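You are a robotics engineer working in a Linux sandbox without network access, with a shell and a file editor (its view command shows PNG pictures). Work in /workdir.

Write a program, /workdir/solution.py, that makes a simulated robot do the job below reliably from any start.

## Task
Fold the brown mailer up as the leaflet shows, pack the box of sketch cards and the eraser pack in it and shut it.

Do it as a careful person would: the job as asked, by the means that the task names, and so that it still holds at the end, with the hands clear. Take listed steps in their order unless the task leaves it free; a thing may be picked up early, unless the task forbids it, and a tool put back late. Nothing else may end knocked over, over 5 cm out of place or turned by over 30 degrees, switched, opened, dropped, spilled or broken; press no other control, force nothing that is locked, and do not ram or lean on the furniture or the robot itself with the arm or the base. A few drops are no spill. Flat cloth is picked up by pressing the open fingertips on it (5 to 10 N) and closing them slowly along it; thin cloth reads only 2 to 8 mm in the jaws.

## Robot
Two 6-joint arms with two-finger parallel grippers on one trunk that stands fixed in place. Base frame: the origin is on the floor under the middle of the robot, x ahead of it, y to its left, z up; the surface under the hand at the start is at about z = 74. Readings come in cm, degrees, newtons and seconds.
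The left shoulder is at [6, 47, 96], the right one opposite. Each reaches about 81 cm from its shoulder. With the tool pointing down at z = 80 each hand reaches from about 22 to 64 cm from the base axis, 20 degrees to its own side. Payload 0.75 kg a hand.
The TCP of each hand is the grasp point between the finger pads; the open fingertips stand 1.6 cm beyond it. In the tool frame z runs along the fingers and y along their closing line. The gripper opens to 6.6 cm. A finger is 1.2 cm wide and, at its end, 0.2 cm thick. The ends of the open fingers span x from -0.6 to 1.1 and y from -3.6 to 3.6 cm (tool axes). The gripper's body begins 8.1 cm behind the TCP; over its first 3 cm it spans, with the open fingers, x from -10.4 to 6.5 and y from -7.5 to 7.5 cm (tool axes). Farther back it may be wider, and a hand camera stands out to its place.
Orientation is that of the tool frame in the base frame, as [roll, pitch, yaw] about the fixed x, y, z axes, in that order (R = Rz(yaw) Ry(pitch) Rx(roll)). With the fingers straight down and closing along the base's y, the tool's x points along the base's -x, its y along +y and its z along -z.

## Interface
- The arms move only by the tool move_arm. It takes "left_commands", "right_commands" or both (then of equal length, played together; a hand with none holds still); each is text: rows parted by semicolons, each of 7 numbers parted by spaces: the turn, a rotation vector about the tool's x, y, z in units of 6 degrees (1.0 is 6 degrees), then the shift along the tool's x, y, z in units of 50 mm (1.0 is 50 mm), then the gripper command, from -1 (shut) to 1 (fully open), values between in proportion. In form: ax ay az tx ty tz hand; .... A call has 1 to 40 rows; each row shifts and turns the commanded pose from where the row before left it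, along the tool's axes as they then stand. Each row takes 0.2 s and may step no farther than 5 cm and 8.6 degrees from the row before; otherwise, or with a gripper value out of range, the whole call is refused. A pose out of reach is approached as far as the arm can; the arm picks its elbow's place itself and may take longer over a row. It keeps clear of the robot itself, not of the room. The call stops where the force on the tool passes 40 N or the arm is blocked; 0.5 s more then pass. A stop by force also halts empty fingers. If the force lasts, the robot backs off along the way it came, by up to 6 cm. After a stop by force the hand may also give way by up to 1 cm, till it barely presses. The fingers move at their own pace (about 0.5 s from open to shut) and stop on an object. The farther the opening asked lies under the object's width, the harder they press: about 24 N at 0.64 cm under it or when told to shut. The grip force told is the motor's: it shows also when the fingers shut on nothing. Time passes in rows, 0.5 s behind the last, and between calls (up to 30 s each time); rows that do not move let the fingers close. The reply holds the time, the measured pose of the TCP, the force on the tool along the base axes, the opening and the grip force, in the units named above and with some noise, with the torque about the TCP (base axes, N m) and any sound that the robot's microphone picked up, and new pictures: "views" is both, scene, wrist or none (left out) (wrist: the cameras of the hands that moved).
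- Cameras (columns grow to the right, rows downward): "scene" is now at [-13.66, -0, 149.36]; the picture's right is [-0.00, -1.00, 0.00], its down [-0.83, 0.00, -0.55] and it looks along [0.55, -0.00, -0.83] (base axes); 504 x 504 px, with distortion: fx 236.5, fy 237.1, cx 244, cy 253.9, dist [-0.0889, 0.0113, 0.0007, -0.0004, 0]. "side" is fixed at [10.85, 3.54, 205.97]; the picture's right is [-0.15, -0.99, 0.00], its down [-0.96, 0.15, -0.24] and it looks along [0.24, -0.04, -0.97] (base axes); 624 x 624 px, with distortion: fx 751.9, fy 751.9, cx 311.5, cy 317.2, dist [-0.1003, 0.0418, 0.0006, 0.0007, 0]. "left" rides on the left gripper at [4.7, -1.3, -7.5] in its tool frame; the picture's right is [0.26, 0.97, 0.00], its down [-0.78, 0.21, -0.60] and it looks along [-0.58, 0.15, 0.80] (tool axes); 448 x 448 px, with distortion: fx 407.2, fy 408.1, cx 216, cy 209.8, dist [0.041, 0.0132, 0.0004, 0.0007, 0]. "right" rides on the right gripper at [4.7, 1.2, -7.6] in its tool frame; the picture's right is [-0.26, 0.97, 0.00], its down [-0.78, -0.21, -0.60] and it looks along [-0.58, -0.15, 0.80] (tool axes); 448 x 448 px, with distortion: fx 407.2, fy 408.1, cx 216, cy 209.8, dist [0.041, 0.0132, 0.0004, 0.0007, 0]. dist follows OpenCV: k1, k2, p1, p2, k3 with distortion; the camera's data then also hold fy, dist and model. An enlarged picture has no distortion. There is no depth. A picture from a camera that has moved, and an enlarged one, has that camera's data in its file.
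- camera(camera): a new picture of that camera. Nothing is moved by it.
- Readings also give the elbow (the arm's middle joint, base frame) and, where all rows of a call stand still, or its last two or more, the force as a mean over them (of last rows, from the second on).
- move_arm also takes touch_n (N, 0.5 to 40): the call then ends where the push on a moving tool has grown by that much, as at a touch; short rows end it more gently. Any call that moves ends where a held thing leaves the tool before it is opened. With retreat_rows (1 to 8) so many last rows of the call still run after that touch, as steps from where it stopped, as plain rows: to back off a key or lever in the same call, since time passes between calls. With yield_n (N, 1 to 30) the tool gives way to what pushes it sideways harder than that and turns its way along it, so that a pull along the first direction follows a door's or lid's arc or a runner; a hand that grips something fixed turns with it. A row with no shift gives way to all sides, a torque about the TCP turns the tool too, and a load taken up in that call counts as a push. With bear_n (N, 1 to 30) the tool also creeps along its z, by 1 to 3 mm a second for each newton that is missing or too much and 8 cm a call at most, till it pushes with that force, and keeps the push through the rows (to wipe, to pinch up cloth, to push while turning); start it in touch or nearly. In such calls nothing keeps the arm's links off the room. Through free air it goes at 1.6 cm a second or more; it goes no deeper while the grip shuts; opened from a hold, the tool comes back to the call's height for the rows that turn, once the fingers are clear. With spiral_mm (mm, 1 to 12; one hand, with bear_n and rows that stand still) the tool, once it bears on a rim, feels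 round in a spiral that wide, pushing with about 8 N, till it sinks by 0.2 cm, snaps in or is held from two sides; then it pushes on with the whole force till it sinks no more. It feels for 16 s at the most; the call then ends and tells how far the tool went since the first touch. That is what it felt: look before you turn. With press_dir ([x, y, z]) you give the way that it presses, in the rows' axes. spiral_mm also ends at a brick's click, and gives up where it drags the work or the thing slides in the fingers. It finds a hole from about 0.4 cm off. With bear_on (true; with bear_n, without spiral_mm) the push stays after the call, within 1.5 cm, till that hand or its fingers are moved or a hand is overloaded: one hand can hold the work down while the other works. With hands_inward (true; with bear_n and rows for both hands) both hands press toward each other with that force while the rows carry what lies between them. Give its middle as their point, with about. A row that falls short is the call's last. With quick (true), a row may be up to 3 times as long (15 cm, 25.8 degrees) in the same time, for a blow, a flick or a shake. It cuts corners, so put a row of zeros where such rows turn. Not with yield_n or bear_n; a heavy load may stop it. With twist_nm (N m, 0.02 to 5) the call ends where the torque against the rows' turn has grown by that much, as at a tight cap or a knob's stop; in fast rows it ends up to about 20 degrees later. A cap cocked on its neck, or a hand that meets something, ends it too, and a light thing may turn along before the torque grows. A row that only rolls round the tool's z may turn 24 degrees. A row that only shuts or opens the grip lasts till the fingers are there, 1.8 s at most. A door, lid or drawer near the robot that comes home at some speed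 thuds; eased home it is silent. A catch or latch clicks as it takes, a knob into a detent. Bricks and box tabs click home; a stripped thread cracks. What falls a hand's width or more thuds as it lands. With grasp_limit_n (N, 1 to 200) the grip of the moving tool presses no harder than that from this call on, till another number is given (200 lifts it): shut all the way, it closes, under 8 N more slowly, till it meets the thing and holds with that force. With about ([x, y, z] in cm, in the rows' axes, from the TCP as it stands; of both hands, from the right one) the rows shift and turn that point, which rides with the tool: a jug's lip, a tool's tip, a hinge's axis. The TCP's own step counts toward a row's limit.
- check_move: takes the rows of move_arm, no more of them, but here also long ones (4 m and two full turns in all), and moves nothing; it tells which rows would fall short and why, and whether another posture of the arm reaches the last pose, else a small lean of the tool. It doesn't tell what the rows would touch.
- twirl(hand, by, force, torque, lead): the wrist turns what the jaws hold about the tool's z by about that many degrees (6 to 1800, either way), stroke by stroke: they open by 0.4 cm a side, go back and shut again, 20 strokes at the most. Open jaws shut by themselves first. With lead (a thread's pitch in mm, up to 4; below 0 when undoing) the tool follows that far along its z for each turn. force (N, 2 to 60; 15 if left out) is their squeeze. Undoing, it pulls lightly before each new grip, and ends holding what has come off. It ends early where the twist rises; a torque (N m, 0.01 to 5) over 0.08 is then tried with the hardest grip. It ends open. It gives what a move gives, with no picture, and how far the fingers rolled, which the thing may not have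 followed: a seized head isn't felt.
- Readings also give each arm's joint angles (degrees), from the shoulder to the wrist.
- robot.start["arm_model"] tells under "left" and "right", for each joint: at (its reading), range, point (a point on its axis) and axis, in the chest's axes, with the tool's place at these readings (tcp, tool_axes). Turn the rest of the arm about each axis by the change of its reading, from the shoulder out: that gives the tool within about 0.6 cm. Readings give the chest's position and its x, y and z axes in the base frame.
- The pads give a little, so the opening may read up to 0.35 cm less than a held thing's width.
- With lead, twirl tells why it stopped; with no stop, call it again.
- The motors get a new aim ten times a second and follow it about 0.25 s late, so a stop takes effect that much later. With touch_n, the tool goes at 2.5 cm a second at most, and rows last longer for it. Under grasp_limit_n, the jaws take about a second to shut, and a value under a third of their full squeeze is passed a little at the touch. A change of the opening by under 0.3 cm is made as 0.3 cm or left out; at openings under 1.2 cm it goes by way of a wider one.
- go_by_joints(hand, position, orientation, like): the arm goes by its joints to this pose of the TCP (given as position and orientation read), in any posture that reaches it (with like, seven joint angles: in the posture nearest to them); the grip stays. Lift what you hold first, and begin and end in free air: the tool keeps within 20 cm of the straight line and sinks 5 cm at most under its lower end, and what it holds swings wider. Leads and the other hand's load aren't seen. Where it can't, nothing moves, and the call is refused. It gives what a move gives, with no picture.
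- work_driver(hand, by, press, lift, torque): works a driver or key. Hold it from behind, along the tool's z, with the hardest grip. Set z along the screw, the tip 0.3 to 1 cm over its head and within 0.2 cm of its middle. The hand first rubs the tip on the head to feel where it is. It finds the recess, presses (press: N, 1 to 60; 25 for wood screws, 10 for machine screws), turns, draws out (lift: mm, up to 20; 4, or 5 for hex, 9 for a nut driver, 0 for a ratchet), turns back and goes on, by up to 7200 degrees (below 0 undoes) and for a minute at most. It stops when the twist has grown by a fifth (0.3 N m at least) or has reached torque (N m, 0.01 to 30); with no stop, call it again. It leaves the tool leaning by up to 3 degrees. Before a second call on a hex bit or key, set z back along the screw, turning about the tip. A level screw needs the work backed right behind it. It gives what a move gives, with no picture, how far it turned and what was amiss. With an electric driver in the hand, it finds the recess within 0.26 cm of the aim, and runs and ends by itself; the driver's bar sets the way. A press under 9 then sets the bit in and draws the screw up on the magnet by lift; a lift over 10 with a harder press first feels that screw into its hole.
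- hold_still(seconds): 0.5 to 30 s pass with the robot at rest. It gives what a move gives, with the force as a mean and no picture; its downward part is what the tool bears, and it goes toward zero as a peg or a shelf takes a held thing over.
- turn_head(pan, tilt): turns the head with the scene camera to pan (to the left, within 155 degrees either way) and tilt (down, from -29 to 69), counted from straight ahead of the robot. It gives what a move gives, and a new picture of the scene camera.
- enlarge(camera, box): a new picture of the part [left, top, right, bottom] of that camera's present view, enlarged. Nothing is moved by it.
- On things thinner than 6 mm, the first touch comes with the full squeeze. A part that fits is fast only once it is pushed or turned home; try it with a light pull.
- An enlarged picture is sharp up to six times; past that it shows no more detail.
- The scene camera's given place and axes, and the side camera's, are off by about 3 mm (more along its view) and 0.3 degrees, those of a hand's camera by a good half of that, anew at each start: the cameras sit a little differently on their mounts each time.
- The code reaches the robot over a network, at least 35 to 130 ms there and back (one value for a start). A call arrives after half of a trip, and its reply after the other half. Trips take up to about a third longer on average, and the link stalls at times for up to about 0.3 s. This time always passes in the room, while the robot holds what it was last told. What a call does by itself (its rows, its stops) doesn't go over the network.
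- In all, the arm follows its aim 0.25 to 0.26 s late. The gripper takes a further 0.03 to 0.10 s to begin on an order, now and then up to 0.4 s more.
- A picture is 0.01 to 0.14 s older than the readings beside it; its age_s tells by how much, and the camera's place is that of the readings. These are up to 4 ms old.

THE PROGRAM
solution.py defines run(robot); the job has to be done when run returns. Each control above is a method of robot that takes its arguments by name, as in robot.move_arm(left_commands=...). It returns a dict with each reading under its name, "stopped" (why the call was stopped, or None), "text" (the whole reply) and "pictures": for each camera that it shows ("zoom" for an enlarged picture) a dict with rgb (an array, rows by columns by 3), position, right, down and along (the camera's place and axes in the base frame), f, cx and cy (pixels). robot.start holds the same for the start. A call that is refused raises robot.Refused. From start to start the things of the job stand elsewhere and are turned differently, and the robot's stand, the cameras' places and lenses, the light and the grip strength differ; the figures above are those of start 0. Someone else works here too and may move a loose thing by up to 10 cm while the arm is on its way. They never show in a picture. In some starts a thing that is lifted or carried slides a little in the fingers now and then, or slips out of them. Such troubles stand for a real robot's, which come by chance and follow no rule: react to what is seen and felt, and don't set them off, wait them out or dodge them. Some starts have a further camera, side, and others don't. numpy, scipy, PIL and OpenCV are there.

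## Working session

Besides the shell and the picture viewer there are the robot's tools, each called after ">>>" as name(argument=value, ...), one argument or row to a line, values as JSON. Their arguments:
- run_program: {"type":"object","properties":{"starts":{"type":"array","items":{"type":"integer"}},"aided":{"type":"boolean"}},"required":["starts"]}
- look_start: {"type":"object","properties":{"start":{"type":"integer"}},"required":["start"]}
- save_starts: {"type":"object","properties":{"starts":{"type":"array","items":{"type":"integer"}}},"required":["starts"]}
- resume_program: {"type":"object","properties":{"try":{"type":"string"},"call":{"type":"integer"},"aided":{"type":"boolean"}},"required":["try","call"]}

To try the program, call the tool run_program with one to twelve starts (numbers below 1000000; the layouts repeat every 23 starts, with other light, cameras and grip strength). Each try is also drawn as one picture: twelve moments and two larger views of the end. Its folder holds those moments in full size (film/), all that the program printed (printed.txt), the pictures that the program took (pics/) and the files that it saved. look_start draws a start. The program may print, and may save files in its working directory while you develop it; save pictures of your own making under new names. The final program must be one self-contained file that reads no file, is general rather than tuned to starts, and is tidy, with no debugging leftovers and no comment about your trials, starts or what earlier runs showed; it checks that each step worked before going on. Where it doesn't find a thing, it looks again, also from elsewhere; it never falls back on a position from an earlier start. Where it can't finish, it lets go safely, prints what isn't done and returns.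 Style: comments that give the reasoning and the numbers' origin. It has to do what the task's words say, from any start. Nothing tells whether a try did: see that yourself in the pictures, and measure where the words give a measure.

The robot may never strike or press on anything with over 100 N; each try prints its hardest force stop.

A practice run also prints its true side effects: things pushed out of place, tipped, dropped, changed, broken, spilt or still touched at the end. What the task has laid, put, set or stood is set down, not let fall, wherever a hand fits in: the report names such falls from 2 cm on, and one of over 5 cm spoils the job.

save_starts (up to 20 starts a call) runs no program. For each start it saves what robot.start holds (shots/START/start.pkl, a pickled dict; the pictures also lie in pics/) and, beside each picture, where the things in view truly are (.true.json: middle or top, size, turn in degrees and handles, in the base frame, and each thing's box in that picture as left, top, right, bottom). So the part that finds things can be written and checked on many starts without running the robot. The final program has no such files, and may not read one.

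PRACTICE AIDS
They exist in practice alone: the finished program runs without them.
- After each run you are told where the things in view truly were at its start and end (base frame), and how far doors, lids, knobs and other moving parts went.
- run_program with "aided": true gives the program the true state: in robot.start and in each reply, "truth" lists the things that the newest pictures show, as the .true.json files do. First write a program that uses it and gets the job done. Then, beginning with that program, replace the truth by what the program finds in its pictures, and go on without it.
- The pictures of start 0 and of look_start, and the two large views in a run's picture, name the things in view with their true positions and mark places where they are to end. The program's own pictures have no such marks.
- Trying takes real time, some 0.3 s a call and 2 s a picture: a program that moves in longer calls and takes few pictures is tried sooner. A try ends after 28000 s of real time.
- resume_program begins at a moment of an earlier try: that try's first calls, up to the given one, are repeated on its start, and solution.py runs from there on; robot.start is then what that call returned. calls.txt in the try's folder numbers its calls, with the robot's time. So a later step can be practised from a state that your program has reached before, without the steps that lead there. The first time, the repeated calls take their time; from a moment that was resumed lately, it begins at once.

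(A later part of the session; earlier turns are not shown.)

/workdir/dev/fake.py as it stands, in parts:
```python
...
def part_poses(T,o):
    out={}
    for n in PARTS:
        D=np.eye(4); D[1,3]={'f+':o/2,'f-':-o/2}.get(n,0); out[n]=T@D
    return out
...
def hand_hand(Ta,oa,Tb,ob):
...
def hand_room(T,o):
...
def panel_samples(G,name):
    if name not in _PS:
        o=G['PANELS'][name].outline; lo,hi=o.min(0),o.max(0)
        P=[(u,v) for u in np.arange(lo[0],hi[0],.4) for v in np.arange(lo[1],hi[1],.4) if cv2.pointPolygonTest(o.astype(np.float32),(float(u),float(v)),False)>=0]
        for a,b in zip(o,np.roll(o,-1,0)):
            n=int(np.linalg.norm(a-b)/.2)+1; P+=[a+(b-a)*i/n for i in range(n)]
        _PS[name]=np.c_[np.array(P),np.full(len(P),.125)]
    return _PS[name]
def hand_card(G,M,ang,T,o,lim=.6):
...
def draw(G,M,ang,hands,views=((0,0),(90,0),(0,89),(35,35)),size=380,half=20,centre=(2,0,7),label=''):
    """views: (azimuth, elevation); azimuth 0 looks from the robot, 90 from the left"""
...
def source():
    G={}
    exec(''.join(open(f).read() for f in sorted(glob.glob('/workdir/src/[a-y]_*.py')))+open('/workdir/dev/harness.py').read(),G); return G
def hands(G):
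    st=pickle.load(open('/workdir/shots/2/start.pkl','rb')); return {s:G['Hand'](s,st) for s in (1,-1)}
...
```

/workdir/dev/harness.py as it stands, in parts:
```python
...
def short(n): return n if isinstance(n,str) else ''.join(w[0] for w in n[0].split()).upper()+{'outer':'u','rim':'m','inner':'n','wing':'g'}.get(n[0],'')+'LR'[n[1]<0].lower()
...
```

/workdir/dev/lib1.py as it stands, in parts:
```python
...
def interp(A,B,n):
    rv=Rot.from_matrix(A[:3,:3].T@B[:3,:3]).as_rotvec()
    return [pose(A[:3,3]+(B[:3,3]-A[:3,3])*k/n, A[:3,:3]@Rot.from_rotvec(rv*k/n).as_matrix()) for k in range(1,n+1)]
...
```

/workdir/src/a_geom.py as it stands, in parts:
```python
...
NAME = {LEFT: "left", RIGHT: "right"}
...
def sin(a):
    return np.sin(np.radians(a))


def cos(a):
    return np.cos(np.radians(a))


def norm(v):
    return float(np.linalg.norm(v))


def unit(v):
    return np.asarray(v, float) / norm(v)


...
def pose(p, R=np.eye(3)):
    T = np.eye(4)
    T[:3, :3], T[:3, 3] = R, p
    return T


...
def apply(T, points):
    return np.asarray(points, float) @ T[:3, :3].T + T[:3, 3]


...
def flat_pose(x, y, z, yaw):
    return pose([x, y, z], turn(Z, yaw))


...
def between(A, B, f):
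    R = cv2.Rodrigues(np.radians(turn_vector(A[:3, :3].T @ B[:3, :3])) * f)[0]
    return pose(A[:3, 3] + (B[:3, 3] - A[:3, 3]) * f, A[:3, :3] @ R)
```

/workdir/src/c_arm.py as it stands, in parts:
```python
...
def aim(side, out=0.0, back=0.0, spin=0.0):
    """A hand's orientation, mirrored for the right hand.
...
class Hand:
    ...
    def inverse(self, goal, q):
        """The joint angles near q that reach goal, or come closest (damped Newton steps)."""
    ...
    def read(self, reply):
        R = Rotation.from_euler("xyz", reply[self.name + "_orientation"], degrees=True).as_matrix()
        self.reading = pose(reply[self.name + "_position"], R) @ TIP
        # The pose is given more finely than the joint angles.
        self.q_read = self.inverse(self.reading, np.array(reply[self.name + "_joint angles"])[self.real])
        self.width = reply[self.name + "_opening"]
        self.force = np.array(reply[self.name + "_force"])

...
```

View /workdir/pics/scenes.png

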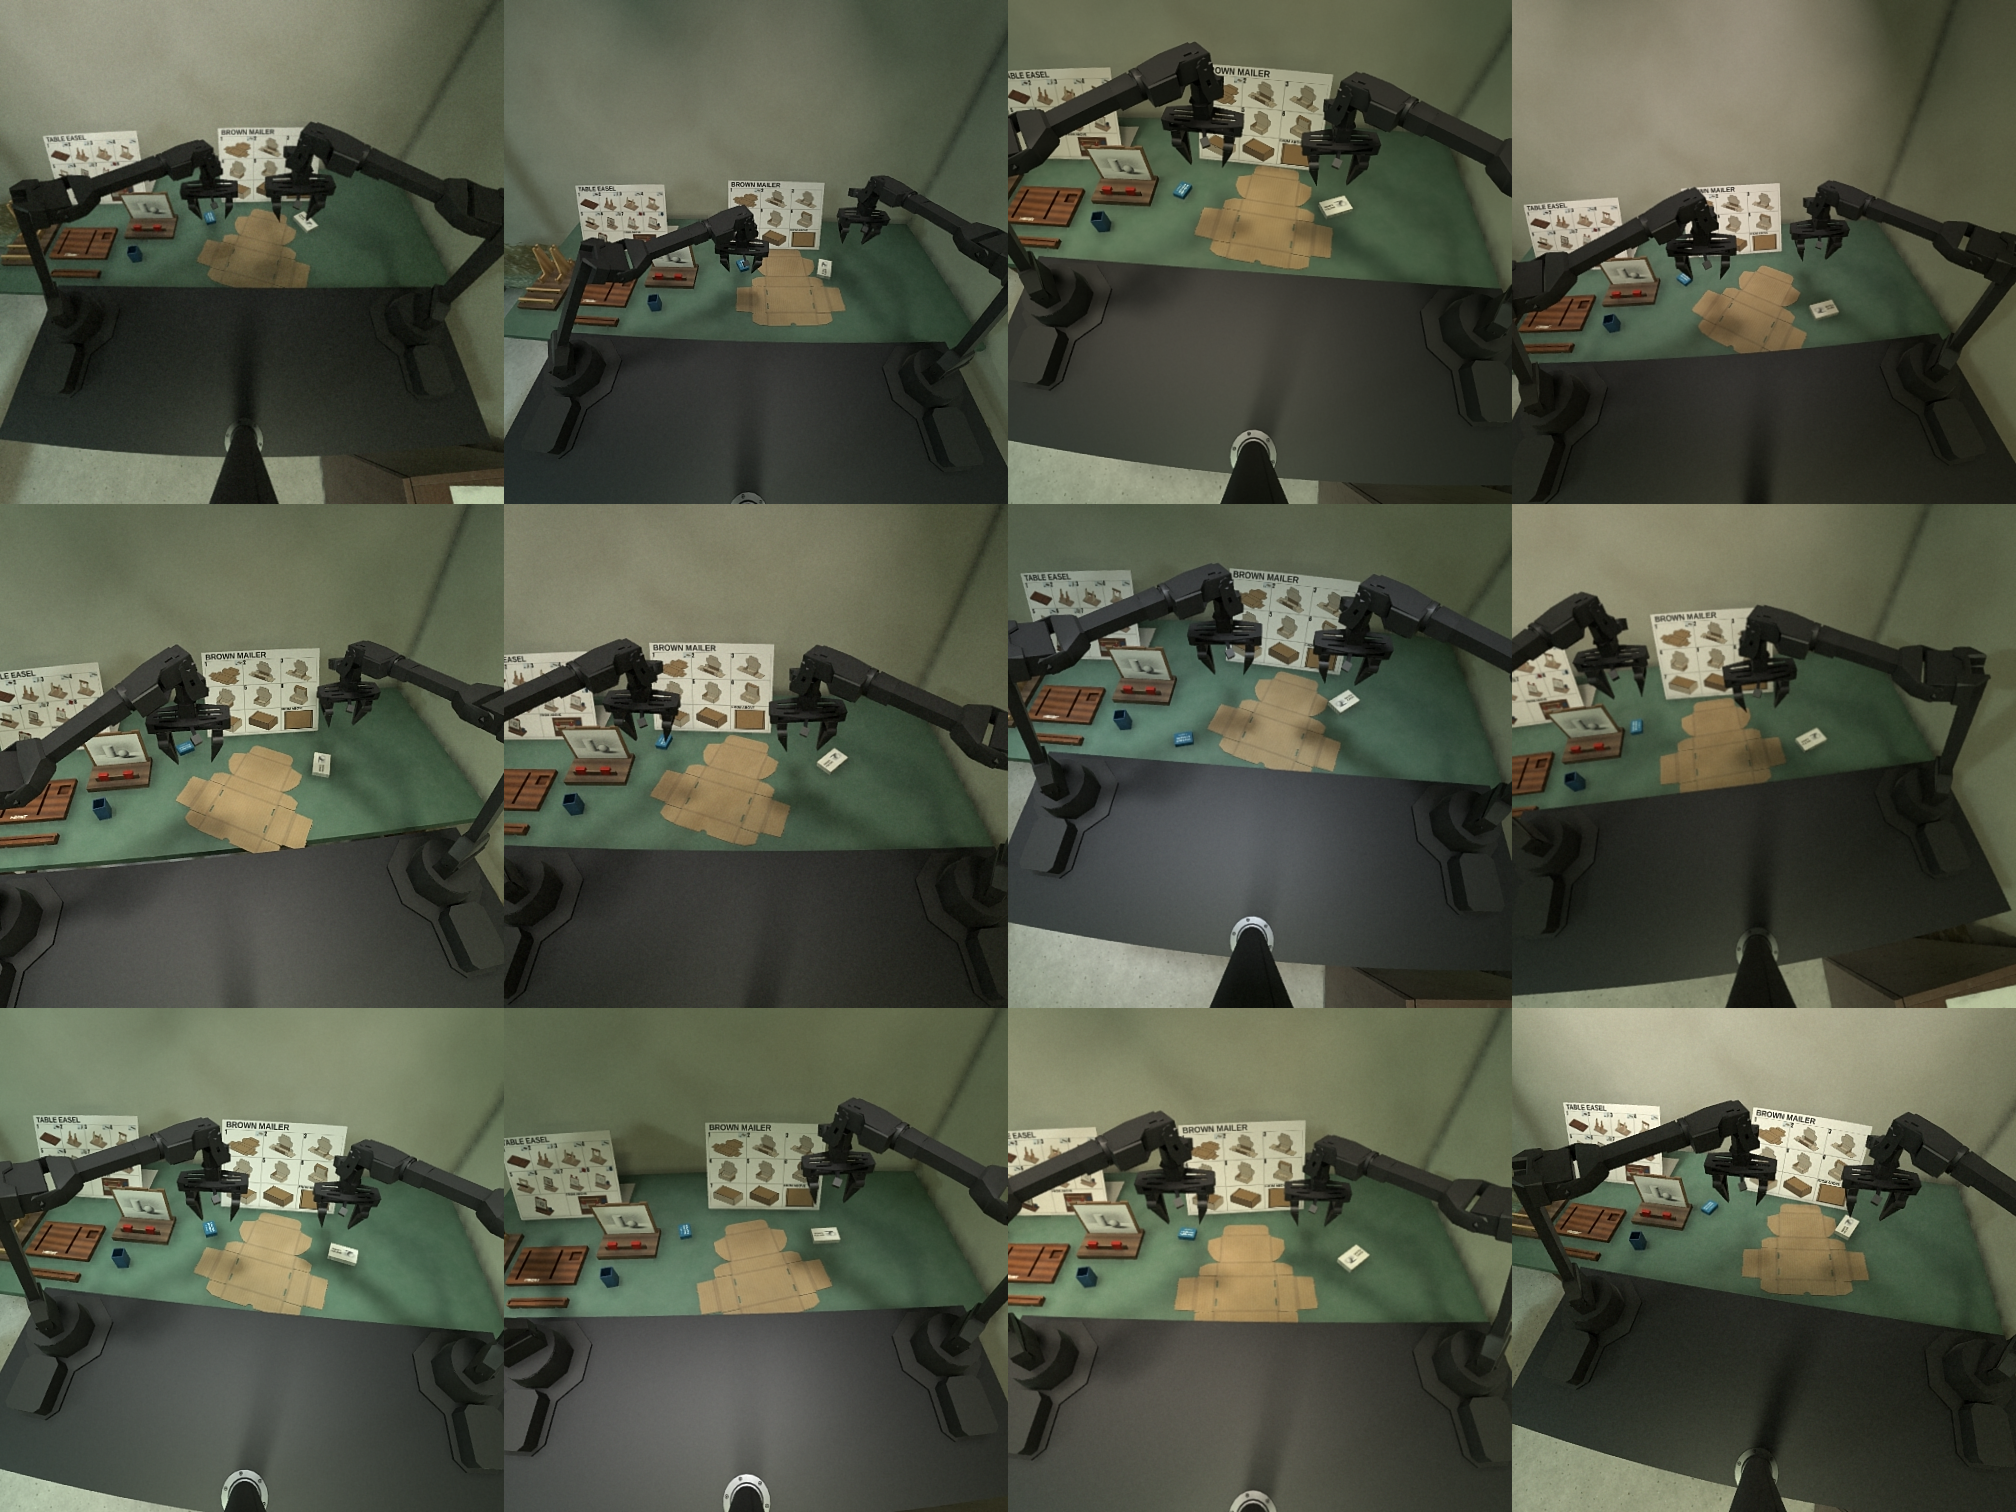

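```bash
cd /workdir; cat > dev/plan.py <<'E'
import sys,itertools; sys.path.insert(0,'/workdir/dev'); import fake,numpy as np,cv2
G=fake.source(); H=fake.hands(G); globals().update({k:v for k,v in G.items() if k[0]!='_' and k not in('T','S')})
np.set_printoptions(precision=1,suppress=True,linewidth=200)
def cloud(M,angs,skip=()):
    if isinstance(angs,dict): angs=[angs]
    return np.vstack([apply(M@F[n],fake.panel_samples(G,n)[::2]) for F in map(panel_frames,angs) for n in F if n not in skip])
def hand_cloud(T,o): return np.vstack([apply(P,fake.PARTS[a]['S'][::3]) for a,P in fake.part_poses(T,o).items()])
def clear(T,o,W,tip=1.6):
    """least clearance of the hand from points W, leaving out points within tip of a fingertip"""
    W=W[np.linalg.norm(W-apply(T,[0,0,-8]),axis=1)<20]
    for sg in (1,-1): W=W[np.linalg.norm(W-apply(T,[0,sg*o/2,0]),axis=1)>tip]
    best=(9,'')
    for a,P in fake.part_poses(T,o).items():
        if len(W):
            d=fake.sd(a,P,W).min()
            if a[0]=='f': d*=3
            best=min(best,(round(float(d),1),a))
    return best
def joints(s,T):
    h=H[s]; A=pose([32,s*27,100],aim(s,10,0,-60)); q=h.inverse(A,h.at)
    for f in (.25,.5,.75,1): q=h.inverse(between(A,T,f),q)
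    r=norm(T[:3,3]-21.55*T[:3,2]-[6,s*47,96])
    return q,r,float(min((q-h.limits[:,0]).min(),(h.limits[:,1]-q).min()))
def search(s,M,tips,W,o=0,outs=range(0,61,10),backs=range(-40,21,10),spins=range(-210,91,30),top=5,tip=1.6):
    res=[]
    for a in itertools.product(outs,backs,spins):
        R=aim(s,*a); Ts=[M@pose([u,s*v,w],R) for u,v,w in tips]
        if max(norm(T[:3,3]-21.55*T[:3,2]-[6,s*47,96]) for T in Ts)>58: continue
        c=min(min(clear(T,o,W,tip),fake.hand_room(T,o)[:2]) for T in Ts); res.append((c,a,Ts))
    res.sort(key=lambda r:-r[0][0]); n=0
    for c,a,Ts in res:
        J=[joints(s,T) for T in Ts]
        if min(j[2] for j in J)<8 or min(j[0][4] for j in J)<13: continue
        print(a,c,'r%.0f'%max(j[1] for j in J),J[0][0].astype(int)); n+=1
        if n>=top: break
def check(M,states,label=''):
    """states: (angles, {side:(T,opening)})"""
    q={}
    for ang,hs in states:
        out=' '.join('%s=%d'%(short(k),v) for k,v in ang.items() if ang!=states[0][0] and v!=states[0][0].get(k))+' |'
        for s,(T,o) in hs.items():
            q[s]=H[s].inverse(T,q[s]) if s in q else joints(s,T)[0]; r=norm(T[:3,3]-21.55*T[:3,2]-[6,s*47,96])
            m=min((q[s]-H[s].limits[:,0]).min(),(H[s].limits[:,1]-q[s]).min())
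            c=[(short(n),a,d) for n,a,d in fake.hand_card(G,M,ang,T,o,.5)]; rm=fake.hand_room(T,o)
            out+=' %s r%.0f q%s%s %s %s'%(NAME[s][0],r,q[s][3:].astype(int),' LIMIT' if m<5 else '',' '.join('%s/%s:%.1f'%x for x in c),rm if rm[0]<1.5 else '')
        if len(hs)==2:
            hh=fake.hand_hand(*hs[1],*hs[-1]); out+=' HH'+str(hh) if hh[0]<3 else ''
        print(out)
def show(M,states,**k):
    cv2.imwrite('/workdir/pics/m.png',np.vstack([fake.draw(G,M,a,list(h.values()),size=300,**k) for a,h in states])[...,::-1])
E
cat > /tmp/p.py <<'E'
exec(open('/workdir/dev/plan.py').read())
print(H[1].limits.T)
M=flat_pose(33.5,0,74,0)
W=cloud(M,[{'back':a} for a in (40,60,80,100)],skip=('floor',))
for tip in ((0,0,.4),(-1,-2,.4)):
    print(tip); search(-1,M,[tip],W)
E
time python3 /tmp/p.py
```

```text
[[-175. -104.    2. -175. -105. -175.]
 [ 175.   70.  178.  175.  126.  175.]]
(0, 0, 0.4)
(0, -40, 0) (2.1, 'wrist') r49 [ 73  49  82 -53  49 110]
(10, -40, 0) (2.1, 'd405') r47 [ 72  45  90 -63  39 125]
(0, -40, -30) (2.0, 'd405') r49 [ 73  49  82 -53  49  80]
(10, -40, -60) (2.0, 'rail') r47 [ 72  46  90 -63  40  65]
(0, -40, -90) (1.9, 'rail') r49 [ 73  49  81 -53  50  20]
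(-1, -2, 0.4)
(0, -30, -90) (1.9, 'rail') r52 [ 72  51  73 -37  51   5]
(0, -30, -60) (1.9, 'rail') r52 [ 72  51  73 -37  51  34]
(0, -30, 60) (1.9, 'rail') r52 [ 72  50  75 -37  50 155]
(10, -30, -90) (1.9, 'rail') r48 [ 71  46  84 -43  38  15]
(10, -30, -60) (1.9, 'rail') r48 [ 70  46  84 -43  38  45]
real	0m14.259s
user	0m23.494s
sys	0m3.816s
```

```bash
cd /workdir; cat > /tmp/p.py <<'E'
exec(open('/workdir/dev/plan.py').read())
M=flat_pose(33.5,0,74,0)
def straddle(s,th,gam,psi,r,v,o,n=-.125):
    er=np.array([cos(th),0,sin(th)]); en=np.array([-sin(th),0,cos(th)])
    a=cos(gam)*(cos(psi)*s*Y+sin(psi)*er)+sin(gam)*en
    y=unit(en-a*(a@en))*-s
    R=np.c_[np.cross(y,-a),y,-a]
    p=np.array([5.9,s*v,.125])+r*er+n*en
    return M@pose(p-s*y*o/2,R),o
hold=(M@pose([-1,0,.3],aim(-1,10,-30,-75)),0)
S=[]
for th,gam,psi,o,ear,h in ((0,40,0,3.5,35,1),(20,35,8,3.5,30,1),(45,25,25,3,20,1),(70,12,38,2,7,1),(90,3,42,.25,0,1),(110,0,45,.25,0,0),(125,-3,45,.25,0,2)):
    hs={1:straddle(1,th,gam,psi,4,9.5,o,.05 if th==0 else -.125)}
    if h==1: hs[-1]=hold
    if h==2: hs[-1]=(M@pose([5.9+4*cos(th)+.7*sin(th),-7,.125+4*sin(th)-.7*cos(th)],aim(-1,45,5,0)),0)
    S.append(({'back':th,('back ear',1):ear},hs))
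for th in (165,145,110,90,70):
    S.append(({'back':th},{-1:(M@pose([5.9+4*cos(th)+.7*sin(th),-7,.125+4*sin(th)-.7*cos(th)],aim(-1,45,np.interp(th,(70,125),(25,5)),0)),0)}))
check(M,S); show(M,[S[0],S[4],S[6]])
E
time python3 /tmp/p.py
```

```text
 | l r44 q[ 82  41 -37] back/f+:0.3 BEl/f+:-0.0  r r47 q[-46  35  33] floor/f+:-0.1 floor/f-:-0.1 
back=20 BEl=30 | l r41 q[ 98  41 -73] back/f+:0.2 BEl/f+:0.1  r r47 q[-46  35  33] floor/f+:-0.1 floor/f-:-0.1 
back=45 BEl=20 | l r41 q[ 94  44 -99] back/f+:0.1 BEl/f+:0.0  r r47 q[-46  35  33] floor/f+:-0.1 floor/f-:-0.1 
back=70 BEl=7 | l r40 q[  85   41 -115] back/f+:0.0 BEl/f+:-0.0 Wgl/f+:-0.0  r r47 q[-46  35  33] floor/f+:-0.1 floor/f-:-0.1 
back=90 BEl=0 | l r39 q[  89   35 -132] back/f+:0.0 back/f-:0.0 BEl/f+:-0.0 BEl/f-:-0.0 Wgl/f+:0.1 Wgl/f-:0.2  r r47 q[-46  35  33] floor/f+:-0.1 floor/f-:-0.1 
back=110 BEl=0 | l r35 q[ 122   27 -174] LIMIT back/f+:0.0 back/f-:0.0 BEl/f+:0.0 BEl/f-:0.0 Wgl/f+:0.2 Wgl/f-:0.2 
back=125 BEl=0 | l r33 q[ 151   31 -209] LIMIT back/f+:0.0 back/f-:0.0 BEl/f+:0.0 BEl/f-:0.0 Wgl/f+:0.2 Wgl/f-:0.1  r r42 q[ 74  40 -26] back/f+:0.1 back/f-:0.0 lid/f+:0.3 lid/f-:0.3 BEr/f-:0.2 Wgr/f+:0.4 Wgr/f-:0.4 
back=165 | r r40 q[ 80  38 -33] back/f+:0.3 back/f-:0.3 
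back=145 | r r41 q[ 77  38 -29] back/f+:0.2 back/f-:0.2 
back=110 | r r44 q[ 66  47 -19] back/f+:0.1 back/f-:0.0 lid/f+:0.2 lid/f-:0.2 BEr/f-:0.1 Wgr/f+:0.3 Wgr/f-:0.3 Wgr/cam:-0.3 
back=90 | r r48 q[ 59  58 -12] back/f+:0.0 back/f-:0.0 lid/f+:0.0 lid/f-:0.0 BEr/f-:0.0 Wgr/f+:0.0 Wgr/f-:0.0 Wgr/cam:0.0 
back=70 | r r52 q[54 69 -7] back/f+:-0.3 back/f-:-0.2 lid/f+:-0.5 lid/f-:0.1 lid/rail:-0.6 BEr/f-:-0.1 Wgr/f+:-1.1 Wgr/f-:-0.2 Wgr/rail:-1.2 
real	0m1.731s
user	0m1.891s
sys	0m0.028s
```

View /workdir/pics/m.png

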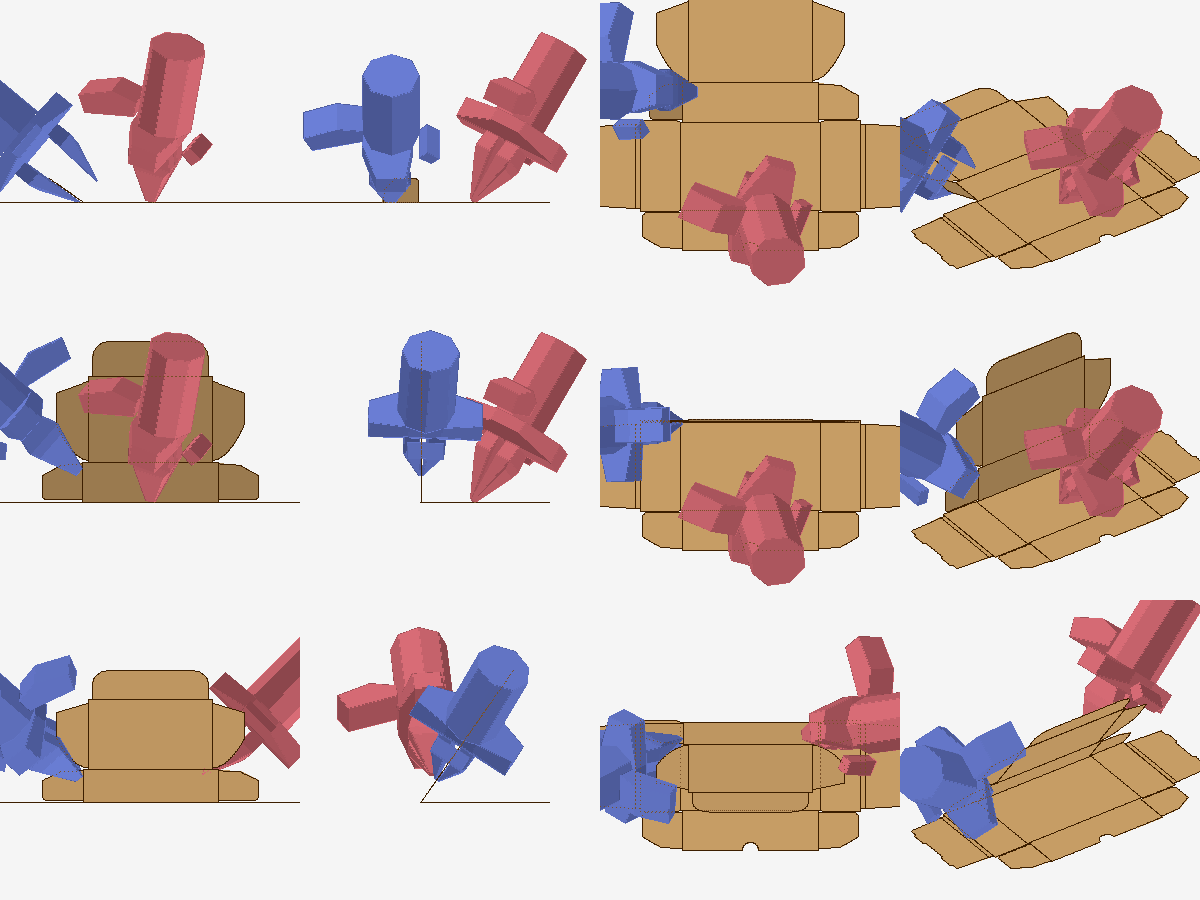

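```bash
cd /workdir; ls; wc -l src/* dev/*; cat src/a_geom.py src/b_model.py src/c_arm.py
```

```text
dev
pics
runs
shots
solution.py
src
start0
   82 src/a_geom.py
   74 src/b_model.py
  169 src/c_arm.py
  170 src/d_vision.py
  105 src/e_setup.py
   18 dev/an1.py
   13 dev/an2.py
   19 dev/an3.py
   18 dev/an4.py
   19 dev/an5.py
   89 dev/cal.pkl
  104 dev/fake.py
   56 dev/flatfit.py
   63 dev/harness.py
   26 dev/lib0.py
   73 dev/lib1.py
    2 dev/log.sh
    3 dev/mk.sh
   59 dev/model.py
   21 dev/mont.py
   50 dev/plan.py
   21 dev/rect.py
 1254 total
import cv2
import numpy as np
from scipy.optimize import least_squares
from scipy.spatial.transform import Rotation

LEFT, RIGHT = 1, -1                     # a side is the sign of y (or v) on it
SIDES = (LEFT, RIGHT)
NAME = {LEFT: "left", RIGHT: "right"}
X, Y, Z = np.eye(3)


class Trouble(Exception):
    """A step did not work; the text says what is not done."""


# ---------------------------------------------------------------------------
# Geometry (cm and degrees; poses are 4 x 4 matrices)
# ---------------------------------------------------------------------------

def sin(a):
    return np.sin(np.radians(a))


def cos(a):
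    return np.cos(np.radians(a))


def norm(v):
    return float(np.linalg.norm(v))


def unit(v):
    return np.asarray(v, float) / norm(v)


def turn(axis, degrees):
    return cv2.Rodrigues(unit(axis) * np.radians(degrees))[0]


def turn_vector(R):
    """The rotation vector of R, in degrees."""
    return np.degrees(Rotation.from_matrix(R).as_rotvec())


def pose(p, R=np.eye(3)):
    T = np.eye(4)
    T[:3, :3], T[:3, 3] = R, p
    return T


def inv(T):
    return pose(-T[:3, :3].T @ T[:3, 3], T[:3, :3].T)


def apply(T, points):
    return np.asarray(points, float) @ T[:3, :3].T + T[:3, 3]


def about(point, R):
    """The motion that turns by R about a point."""
    return pose(point - R @ np.asarray(point, float), R)


def nudge(x, centre=np.zeros(3)):
    """A shift x[:3] with a turn by the rotation vector x[3:6] about centre."""
    R = cv2.Rodrigues(np.radians(np.asarray(x[3:6], float)))[0]
    return pose(x[:3] + centre - R @ centre, R)


def flat_pose(x, y, z, yaw):
    return pose([x, y, z], turn(Z, yaw))


def yaw_of(T):
    return float(np.degrees(np.arctan2(T[1, 0], T[0, 0])))


def between(A, B, f):
    R = cv2.Rodrigues(np.radians(turn_vector(A[:3, :3].T @ B[:3, :3])) * f)[0]
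    return pose(A[:3, 3] + (B[:3, 3] - A[:3, 3]) * f, A[:3, :3] @ R)


# ---------------------------------------------------------------------------
# The mailer. Its frame lies on the table under the middle of the floor:
# u from the front wall to the lid, v to the left, w up. The outline was
# measured in an enlarged picture of the flat blank, to about 0.3 mm.
# ---------------------------------------------------------------------------

CARD = 0.25             # thickness of the board
HALF_U = 5.9            # middle of the floor to the front and back creases
HALF_V = 9.3            # middle of the floor to the side creases
WALL = 5.3              # height of the walls
EAR_V = 9.0             # the ears' creases
LID = 11.45             # lid, from its hinge to the crease of the tuck flap
WING_V = 8.27           # the lid wings' creases


class Panel:
    def __init__(self, parent, hinge, axis, outline):
        self.parent = parent
        self.hinge = np.array([*hinge, CARD / 2])
        self.axis = np.array(axis, float)       # positive angles fold the panel in
        self.outline = np.array(outline, float)


def make_panels():
    """Panels by name, each after its parent; those of one side as (name, side)."""
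    def both_v(half):
        return half + [(u, -v) for u, v in half[::-1]]

    def both_u(half):
        return half + [(-u, v) for u, v in half[::-1]]

    panels = {
        "floor": Panel(None, (0, 0), Z, both_v([(-HALF_U, HALF_V), (HALF_U, HALF_V)])),
        "front": Panel("floor", (-HALF_U, 0), Y, both_v(
            [(-5.9, 9.0), (-11.2, 9.0), (-11.2, 1.1), (-10.65, 0.95), (-10.25, 0.55), (-10.1, 0.01)])),
        "back": Panel("floor", (HALF_U, 0), -Y, both_v([(5.9, 9.0), (11.2, 9.0)])),
        "lid": Panel("back", (11.2, 0), -Y, both_v([(11.2, 8.27), (22.65, 8.27)])),
        "tuck": Panel("lid", (22.65, 0), -Y, both_v(
            [(22.65, 7.73), (25.14, 7.73), (25.95, 7.56), (26.67, 7.1), (27.15, 6.4), (27.33, 5.52)])),
    }
    ear = [(6.2, 9.0), (6.2, 14.02), (6.57, 14.42), (9.4, 14.42), (10.8, 11.97), (11.0, 9.0)]
    for s in SIDES:
        for name, parent, crease, outline in (
                ("outer", "floor", HALF_V, both_u([(5.9, 9.3), (6.06, 9.9), (6.06, 14.65)])),
                ("rim", ("outer", s), 14.65, both_u([(5.62, 14.65), (5.62, 15.3)])),
                ("inner", ("rim", s), 15.3, both_u(
                    [(5.62, 15.3), (5.33, 20.35), (4.3, 20.35), (4.05, 20.66), (2.15, 20.66), (1.9, 20.35)])),
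                ("front ear", "front", EAR_V, [(-u, v) for u, v in ear]),
                ("back ear", "back", EAR_V, ear),
                ("wing", "lid", WING_V,
                 [(11.45, 8.27), (11.58, 8.9), (11.97, 9.62), (12.64, 10.36), (13.7, 11.18), (14.9, 11.9),
                  (16.3, 12.56), (20.43, 12.56), (22.0, 8.27)])):
            panels[name, s] = Panel(parent, (0, s * crease), s * X, np.array(outline) * [1, s])
    return panels


PANELS = make_panels()
SLOTS = [np.array([(1.87, 8.43), (4.3, 8.43), (4.3, 8.89), (1.87, 8.89)]) * [a, b]
         for a in (1, -1) for b in (1, -1)]


def panel_frames(angles):
    """For each panel, the motion from where it lies in the flat blank to where it is folded."""
    frames = {}
    for name, panel in PANELS.items():
        frames[name] = np.eye(4) if panel.parent is None else \
            frames[panel.parent] @ about(panel.hinge, turn(panel.axis, angles.get(name, 0.0)))
    return frames


def lift(outline, w):
    return np.c_[outline, np.full(len(outline), w)]


# ---------------------------------------------------------------------------
# The arms
# ---------------------------------------------------------------------------

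TIP = pose([0.25, 0.0, 1.55])   # the middle of the fingertips, in the tool frame
OPEN = 6.6
DOWN = np.diag([-1.0, 1.0, -1.0])
# Measured on the arms: friction leaves each joint so many degrees behind its aim,
# the arm's weight puts it off by so many more, and it gives one radian to so many N m.
JOINT_LAG = np.array([0.28, 0.66, 0.45, 0.13, 0.12, 0.35])
JOINT_SAG = np.array([0.0, -0.6, 0.1, 0.0, -0.3, 0.0])
JOINT_STIFFNESS = np.array([65, 230, 220, 20, 95, 8])


def aim(side, out=0.0, back=0.0, spin=0.0):
    """A hand's orientation, mirrored for the right hand.

    From fingers down and closing along v, the hand spins about the vertical
    (at -90 the fingers close along u and the hand camera looks inward). Then
    the wrist leans back (to +u) and out (to the hand's own side).
    """
    return turn(X, -side * out) @ turn(Y, back) @ turn(Z, side * spin) @ DOWN


class Hand:
    """One arm. Its poses are those of the fingertips' middle, where they truly are."""

    def __init__(self, side, start):
        self.side, self.name = side, NAME[side]
        model = start["arm_model"][self.name]
        chest = pose(start["chest position"], np.array(start["chest axes"]).T)
        self.real = [k for k, axis in enumerate(model["axis"]) if norm(axis) > 0.5]
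        self.at = np.array(model["at"])[self.real]
        self.limits = np.array(model["range"])[self.real]
        self.points = apply(chest, model["point"])[self.real]
        self.axes = np.array([unit(model["axis"][k]) for k in self.real]) @ chest[:3, :3].T
        tool = Rotation.from_matrix(np.array(model["tool_axes"]).T).as_matrix()
        self.home = chest @ pose(model["tcp"], tool) @ TIP
        self.offsets = np.zeros(6)      # true joint angles minus their readings
        self.mount = np.eye(4)          # the hand camera's true pose in the frame of its given one
        self.opening = start[self.name + "_opening"]
        self.sag = JOINT_SAG.copy()
        self.read(start)
        self.adopt()
        self.sent = self.forward(self.q_read + self.sag)

    def forward(self, q, jacobian=False):
        T, axes, points = np.eye(4), [], []
        for axis, point, angle in zip(self.axes, self.points, q - self.at):
            axes.append(T[:3, :3] @ axis)
            points.append(apply(T, point))
            T = T @ about(point, turn(axis, angle))
        T = T @ self.home
        if not jacobian:
            return T
        return T, np.vstack([np.cross(axes, T[:3, 3] - np.array(points)).T, np.array(axes).T])

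    def inverse(self, goal, q):
        """The joint angles near q that reach goal, or come closest (damped Newton steps)."""
        weight = np.array([1, 1, 1, 20, 20, 20])        # a radian counts as the hand's length
        for _ in range(60):
            T, J = self.forward(q, True)
            miss = weight * np.r_[goal[:3, 3] - T[:3, 3], np.radians(turn_vector(goal[:3, :3] @ T[:3, :3].T))]
            if norm(miss) < 1e-3:
                break
            J = J * weight[:, None]
            step = np.linalg.solve(J.T @ J + (0.02 + norm(miss)) * np.eye(6), J.T @ miss)
            q = q + np.degrees(step) * min(1.0, 0.3 / np.abs(step).max())
        return q

    def read(self, reply):
        R = Rotation.from_euler("xyz", reply[self.name + "_orientation"], degrees=True).as_matrix()
        self.reading = pose(reply[self.name + "_position"], R) @ TIP
        # The pose is given more finely than the joint angles.
        self.q_read = self.inverse(self.reading, np.array(reply[self.name + "_joint angles"])[self.real])
        self.width = reply[self.name + "_opening"]
        self.force = np.array(reply[self.name + "_force"])

    def adopt(self):
        """Take the present pose for the commanded one, as the robot does after a stop."""
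        self.sent, self.q_goal = self.reading, self.q_read
        self.way, self.push = np.zeros(6), np.zeros(3)

    @property
    def now(self):
        return self.forward(self.q_read + self.offsets)

    @property
    def goal(self):
        return self.forward(self.q_goal + self.offsets)

    @property
    def lag(self):
        """From where the fingertips are to where they are meant to be."""
        return self.goal[:3, 3] - self.now[:3, 3]

    def row(self, goal, opening, push):
        """The row that takes the fingertips to goal and has them push with a force there.

        Each joint is aimed ahead by its friction, its sag and its share of the push.
        """
        q = self.inverse(goal, self.q_goal + self.offsets) - self.offsets
        self.way = np.clip(self.way + (q - self.q_goal) / 0.1, -1, 1)
        torques = push @ self.forward(q + self.offsets, True)[1][:3] / 100
        sent = self.forward(q + self.sag + JOINT_LAG * self.way + np.degrees(torques / JOINT_STIFFNESS))
        step = TIP @ inv(self.sent) @ sent @ inv(TIP)
        self.sent, self.q_goal, self.opening, self.push = sent, q, opening, push
        numbers = [*turn_vector(step[:3, :3]) / 6, *step[:3, 3] / 5, np.clip(2 * opening / OPEN - 1, -1, 1)]
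        return " ".join("%.5f" % n for n in numbers)


def finger(T, opening, way):
    """The hand's pose that puts one finger, the one on the side of the direction way, at T."""
    return T @ pose([0, -np.sign(T[:3, 1] @ way) * opening / 2, 0])


class Arms:
    def __init__(self, robot):
        self.robot = robot
        self.hands = {s: Hand(s, robot.start) for s in SIDES}
        self.heard = ""

    def __getitem__(self, side):
        return self.hands[side]

    def move(self, paths, grip=None, push=None, speed=3.5, rest=0, free=False, **options):
        """Move the hands through their waypoints together, by up to speed cm a row.

        paths gives each moving side a pose or a list of them. grip gives sides
        the opening that they have from the first row on. push gives sides the
        force (or one for each waypoint) that they are to exert; it lasts till it
        is changed. After a move that ends free, what is left of the miss is sag.
        """
        def listed(value):
            return value if isinstance(value, list) else [value]

        grip, push = grip or {}, push or {}
        sides = [s for s in SIDES if s in paths or s in grip or s in push]
        ways = {s: [self[s].goal] + listed(paths.get(s, [])) for s in sides}
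        forces = {s: [self[s].push] + listed(push.get(s, [])) for s in sides}
        rows = {s: [] for s in sides}
        for k in range(max(2, *(len(p) for p in [*ways.values(), *forces.values()])) - 1):
            ends = {s: [p[min(i, len(p) - 1)] for p in (ways[s], forces[s]) for i in (k, k + 1)] for s in sides}
            count = max(max(norm(B[:3, 3] - A[:3, 3]) / speed, norm(G - F) / 6,
                            norm(turn_vector(A[:3, :3].T @ B[:3, :3])) / min(6.5, 8 * speed))
                        for A, B, F, G in ends.values())
            count = max(1, int(np.ceil(count - 1e-6)))
            for s, (A, B, F, G) in ends.items():
                rows[s] += [(between(A, B, f), F + (G - F) * f) for f in (np.arange(count) + 1) / count]
        rows = {s: r + r[-1:] * (rest + free) for s, r in rows.items()}
        for first in range(0, len(rows[sides[0]]), 40):
            commands = {NAME[s] + "_commands": "; ".join(
                self[s].row(T, grip.get(s, self[s].opening), F) for T, F in rows[s][first:first + 40]) for s in sides}
            reply = self.robot.move_arm(**commands, **options)
            self.take(reply, sides)
        for s in sides if free else ():
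            self[s].sag = self[s].sag + 0.4 * np.clip(self[s].q_goal - self[s].q_read, -0.6, 0.6)
        return reply

    def take(self, reply, moved):
        for hand in self.hands.values():
            hand.read(reply)
        cut = [s for s in moved if reply["stopped"] or any(k.startswith(NAME[s] + " hand") for k in reply)]
        for s in cut:
            self[s].adopt()
        if cut:
            raise Trouble("a move was cut short: %s" % (reply["stopped"] or [v for k, v in reply.items() if " hand" in k]))
```

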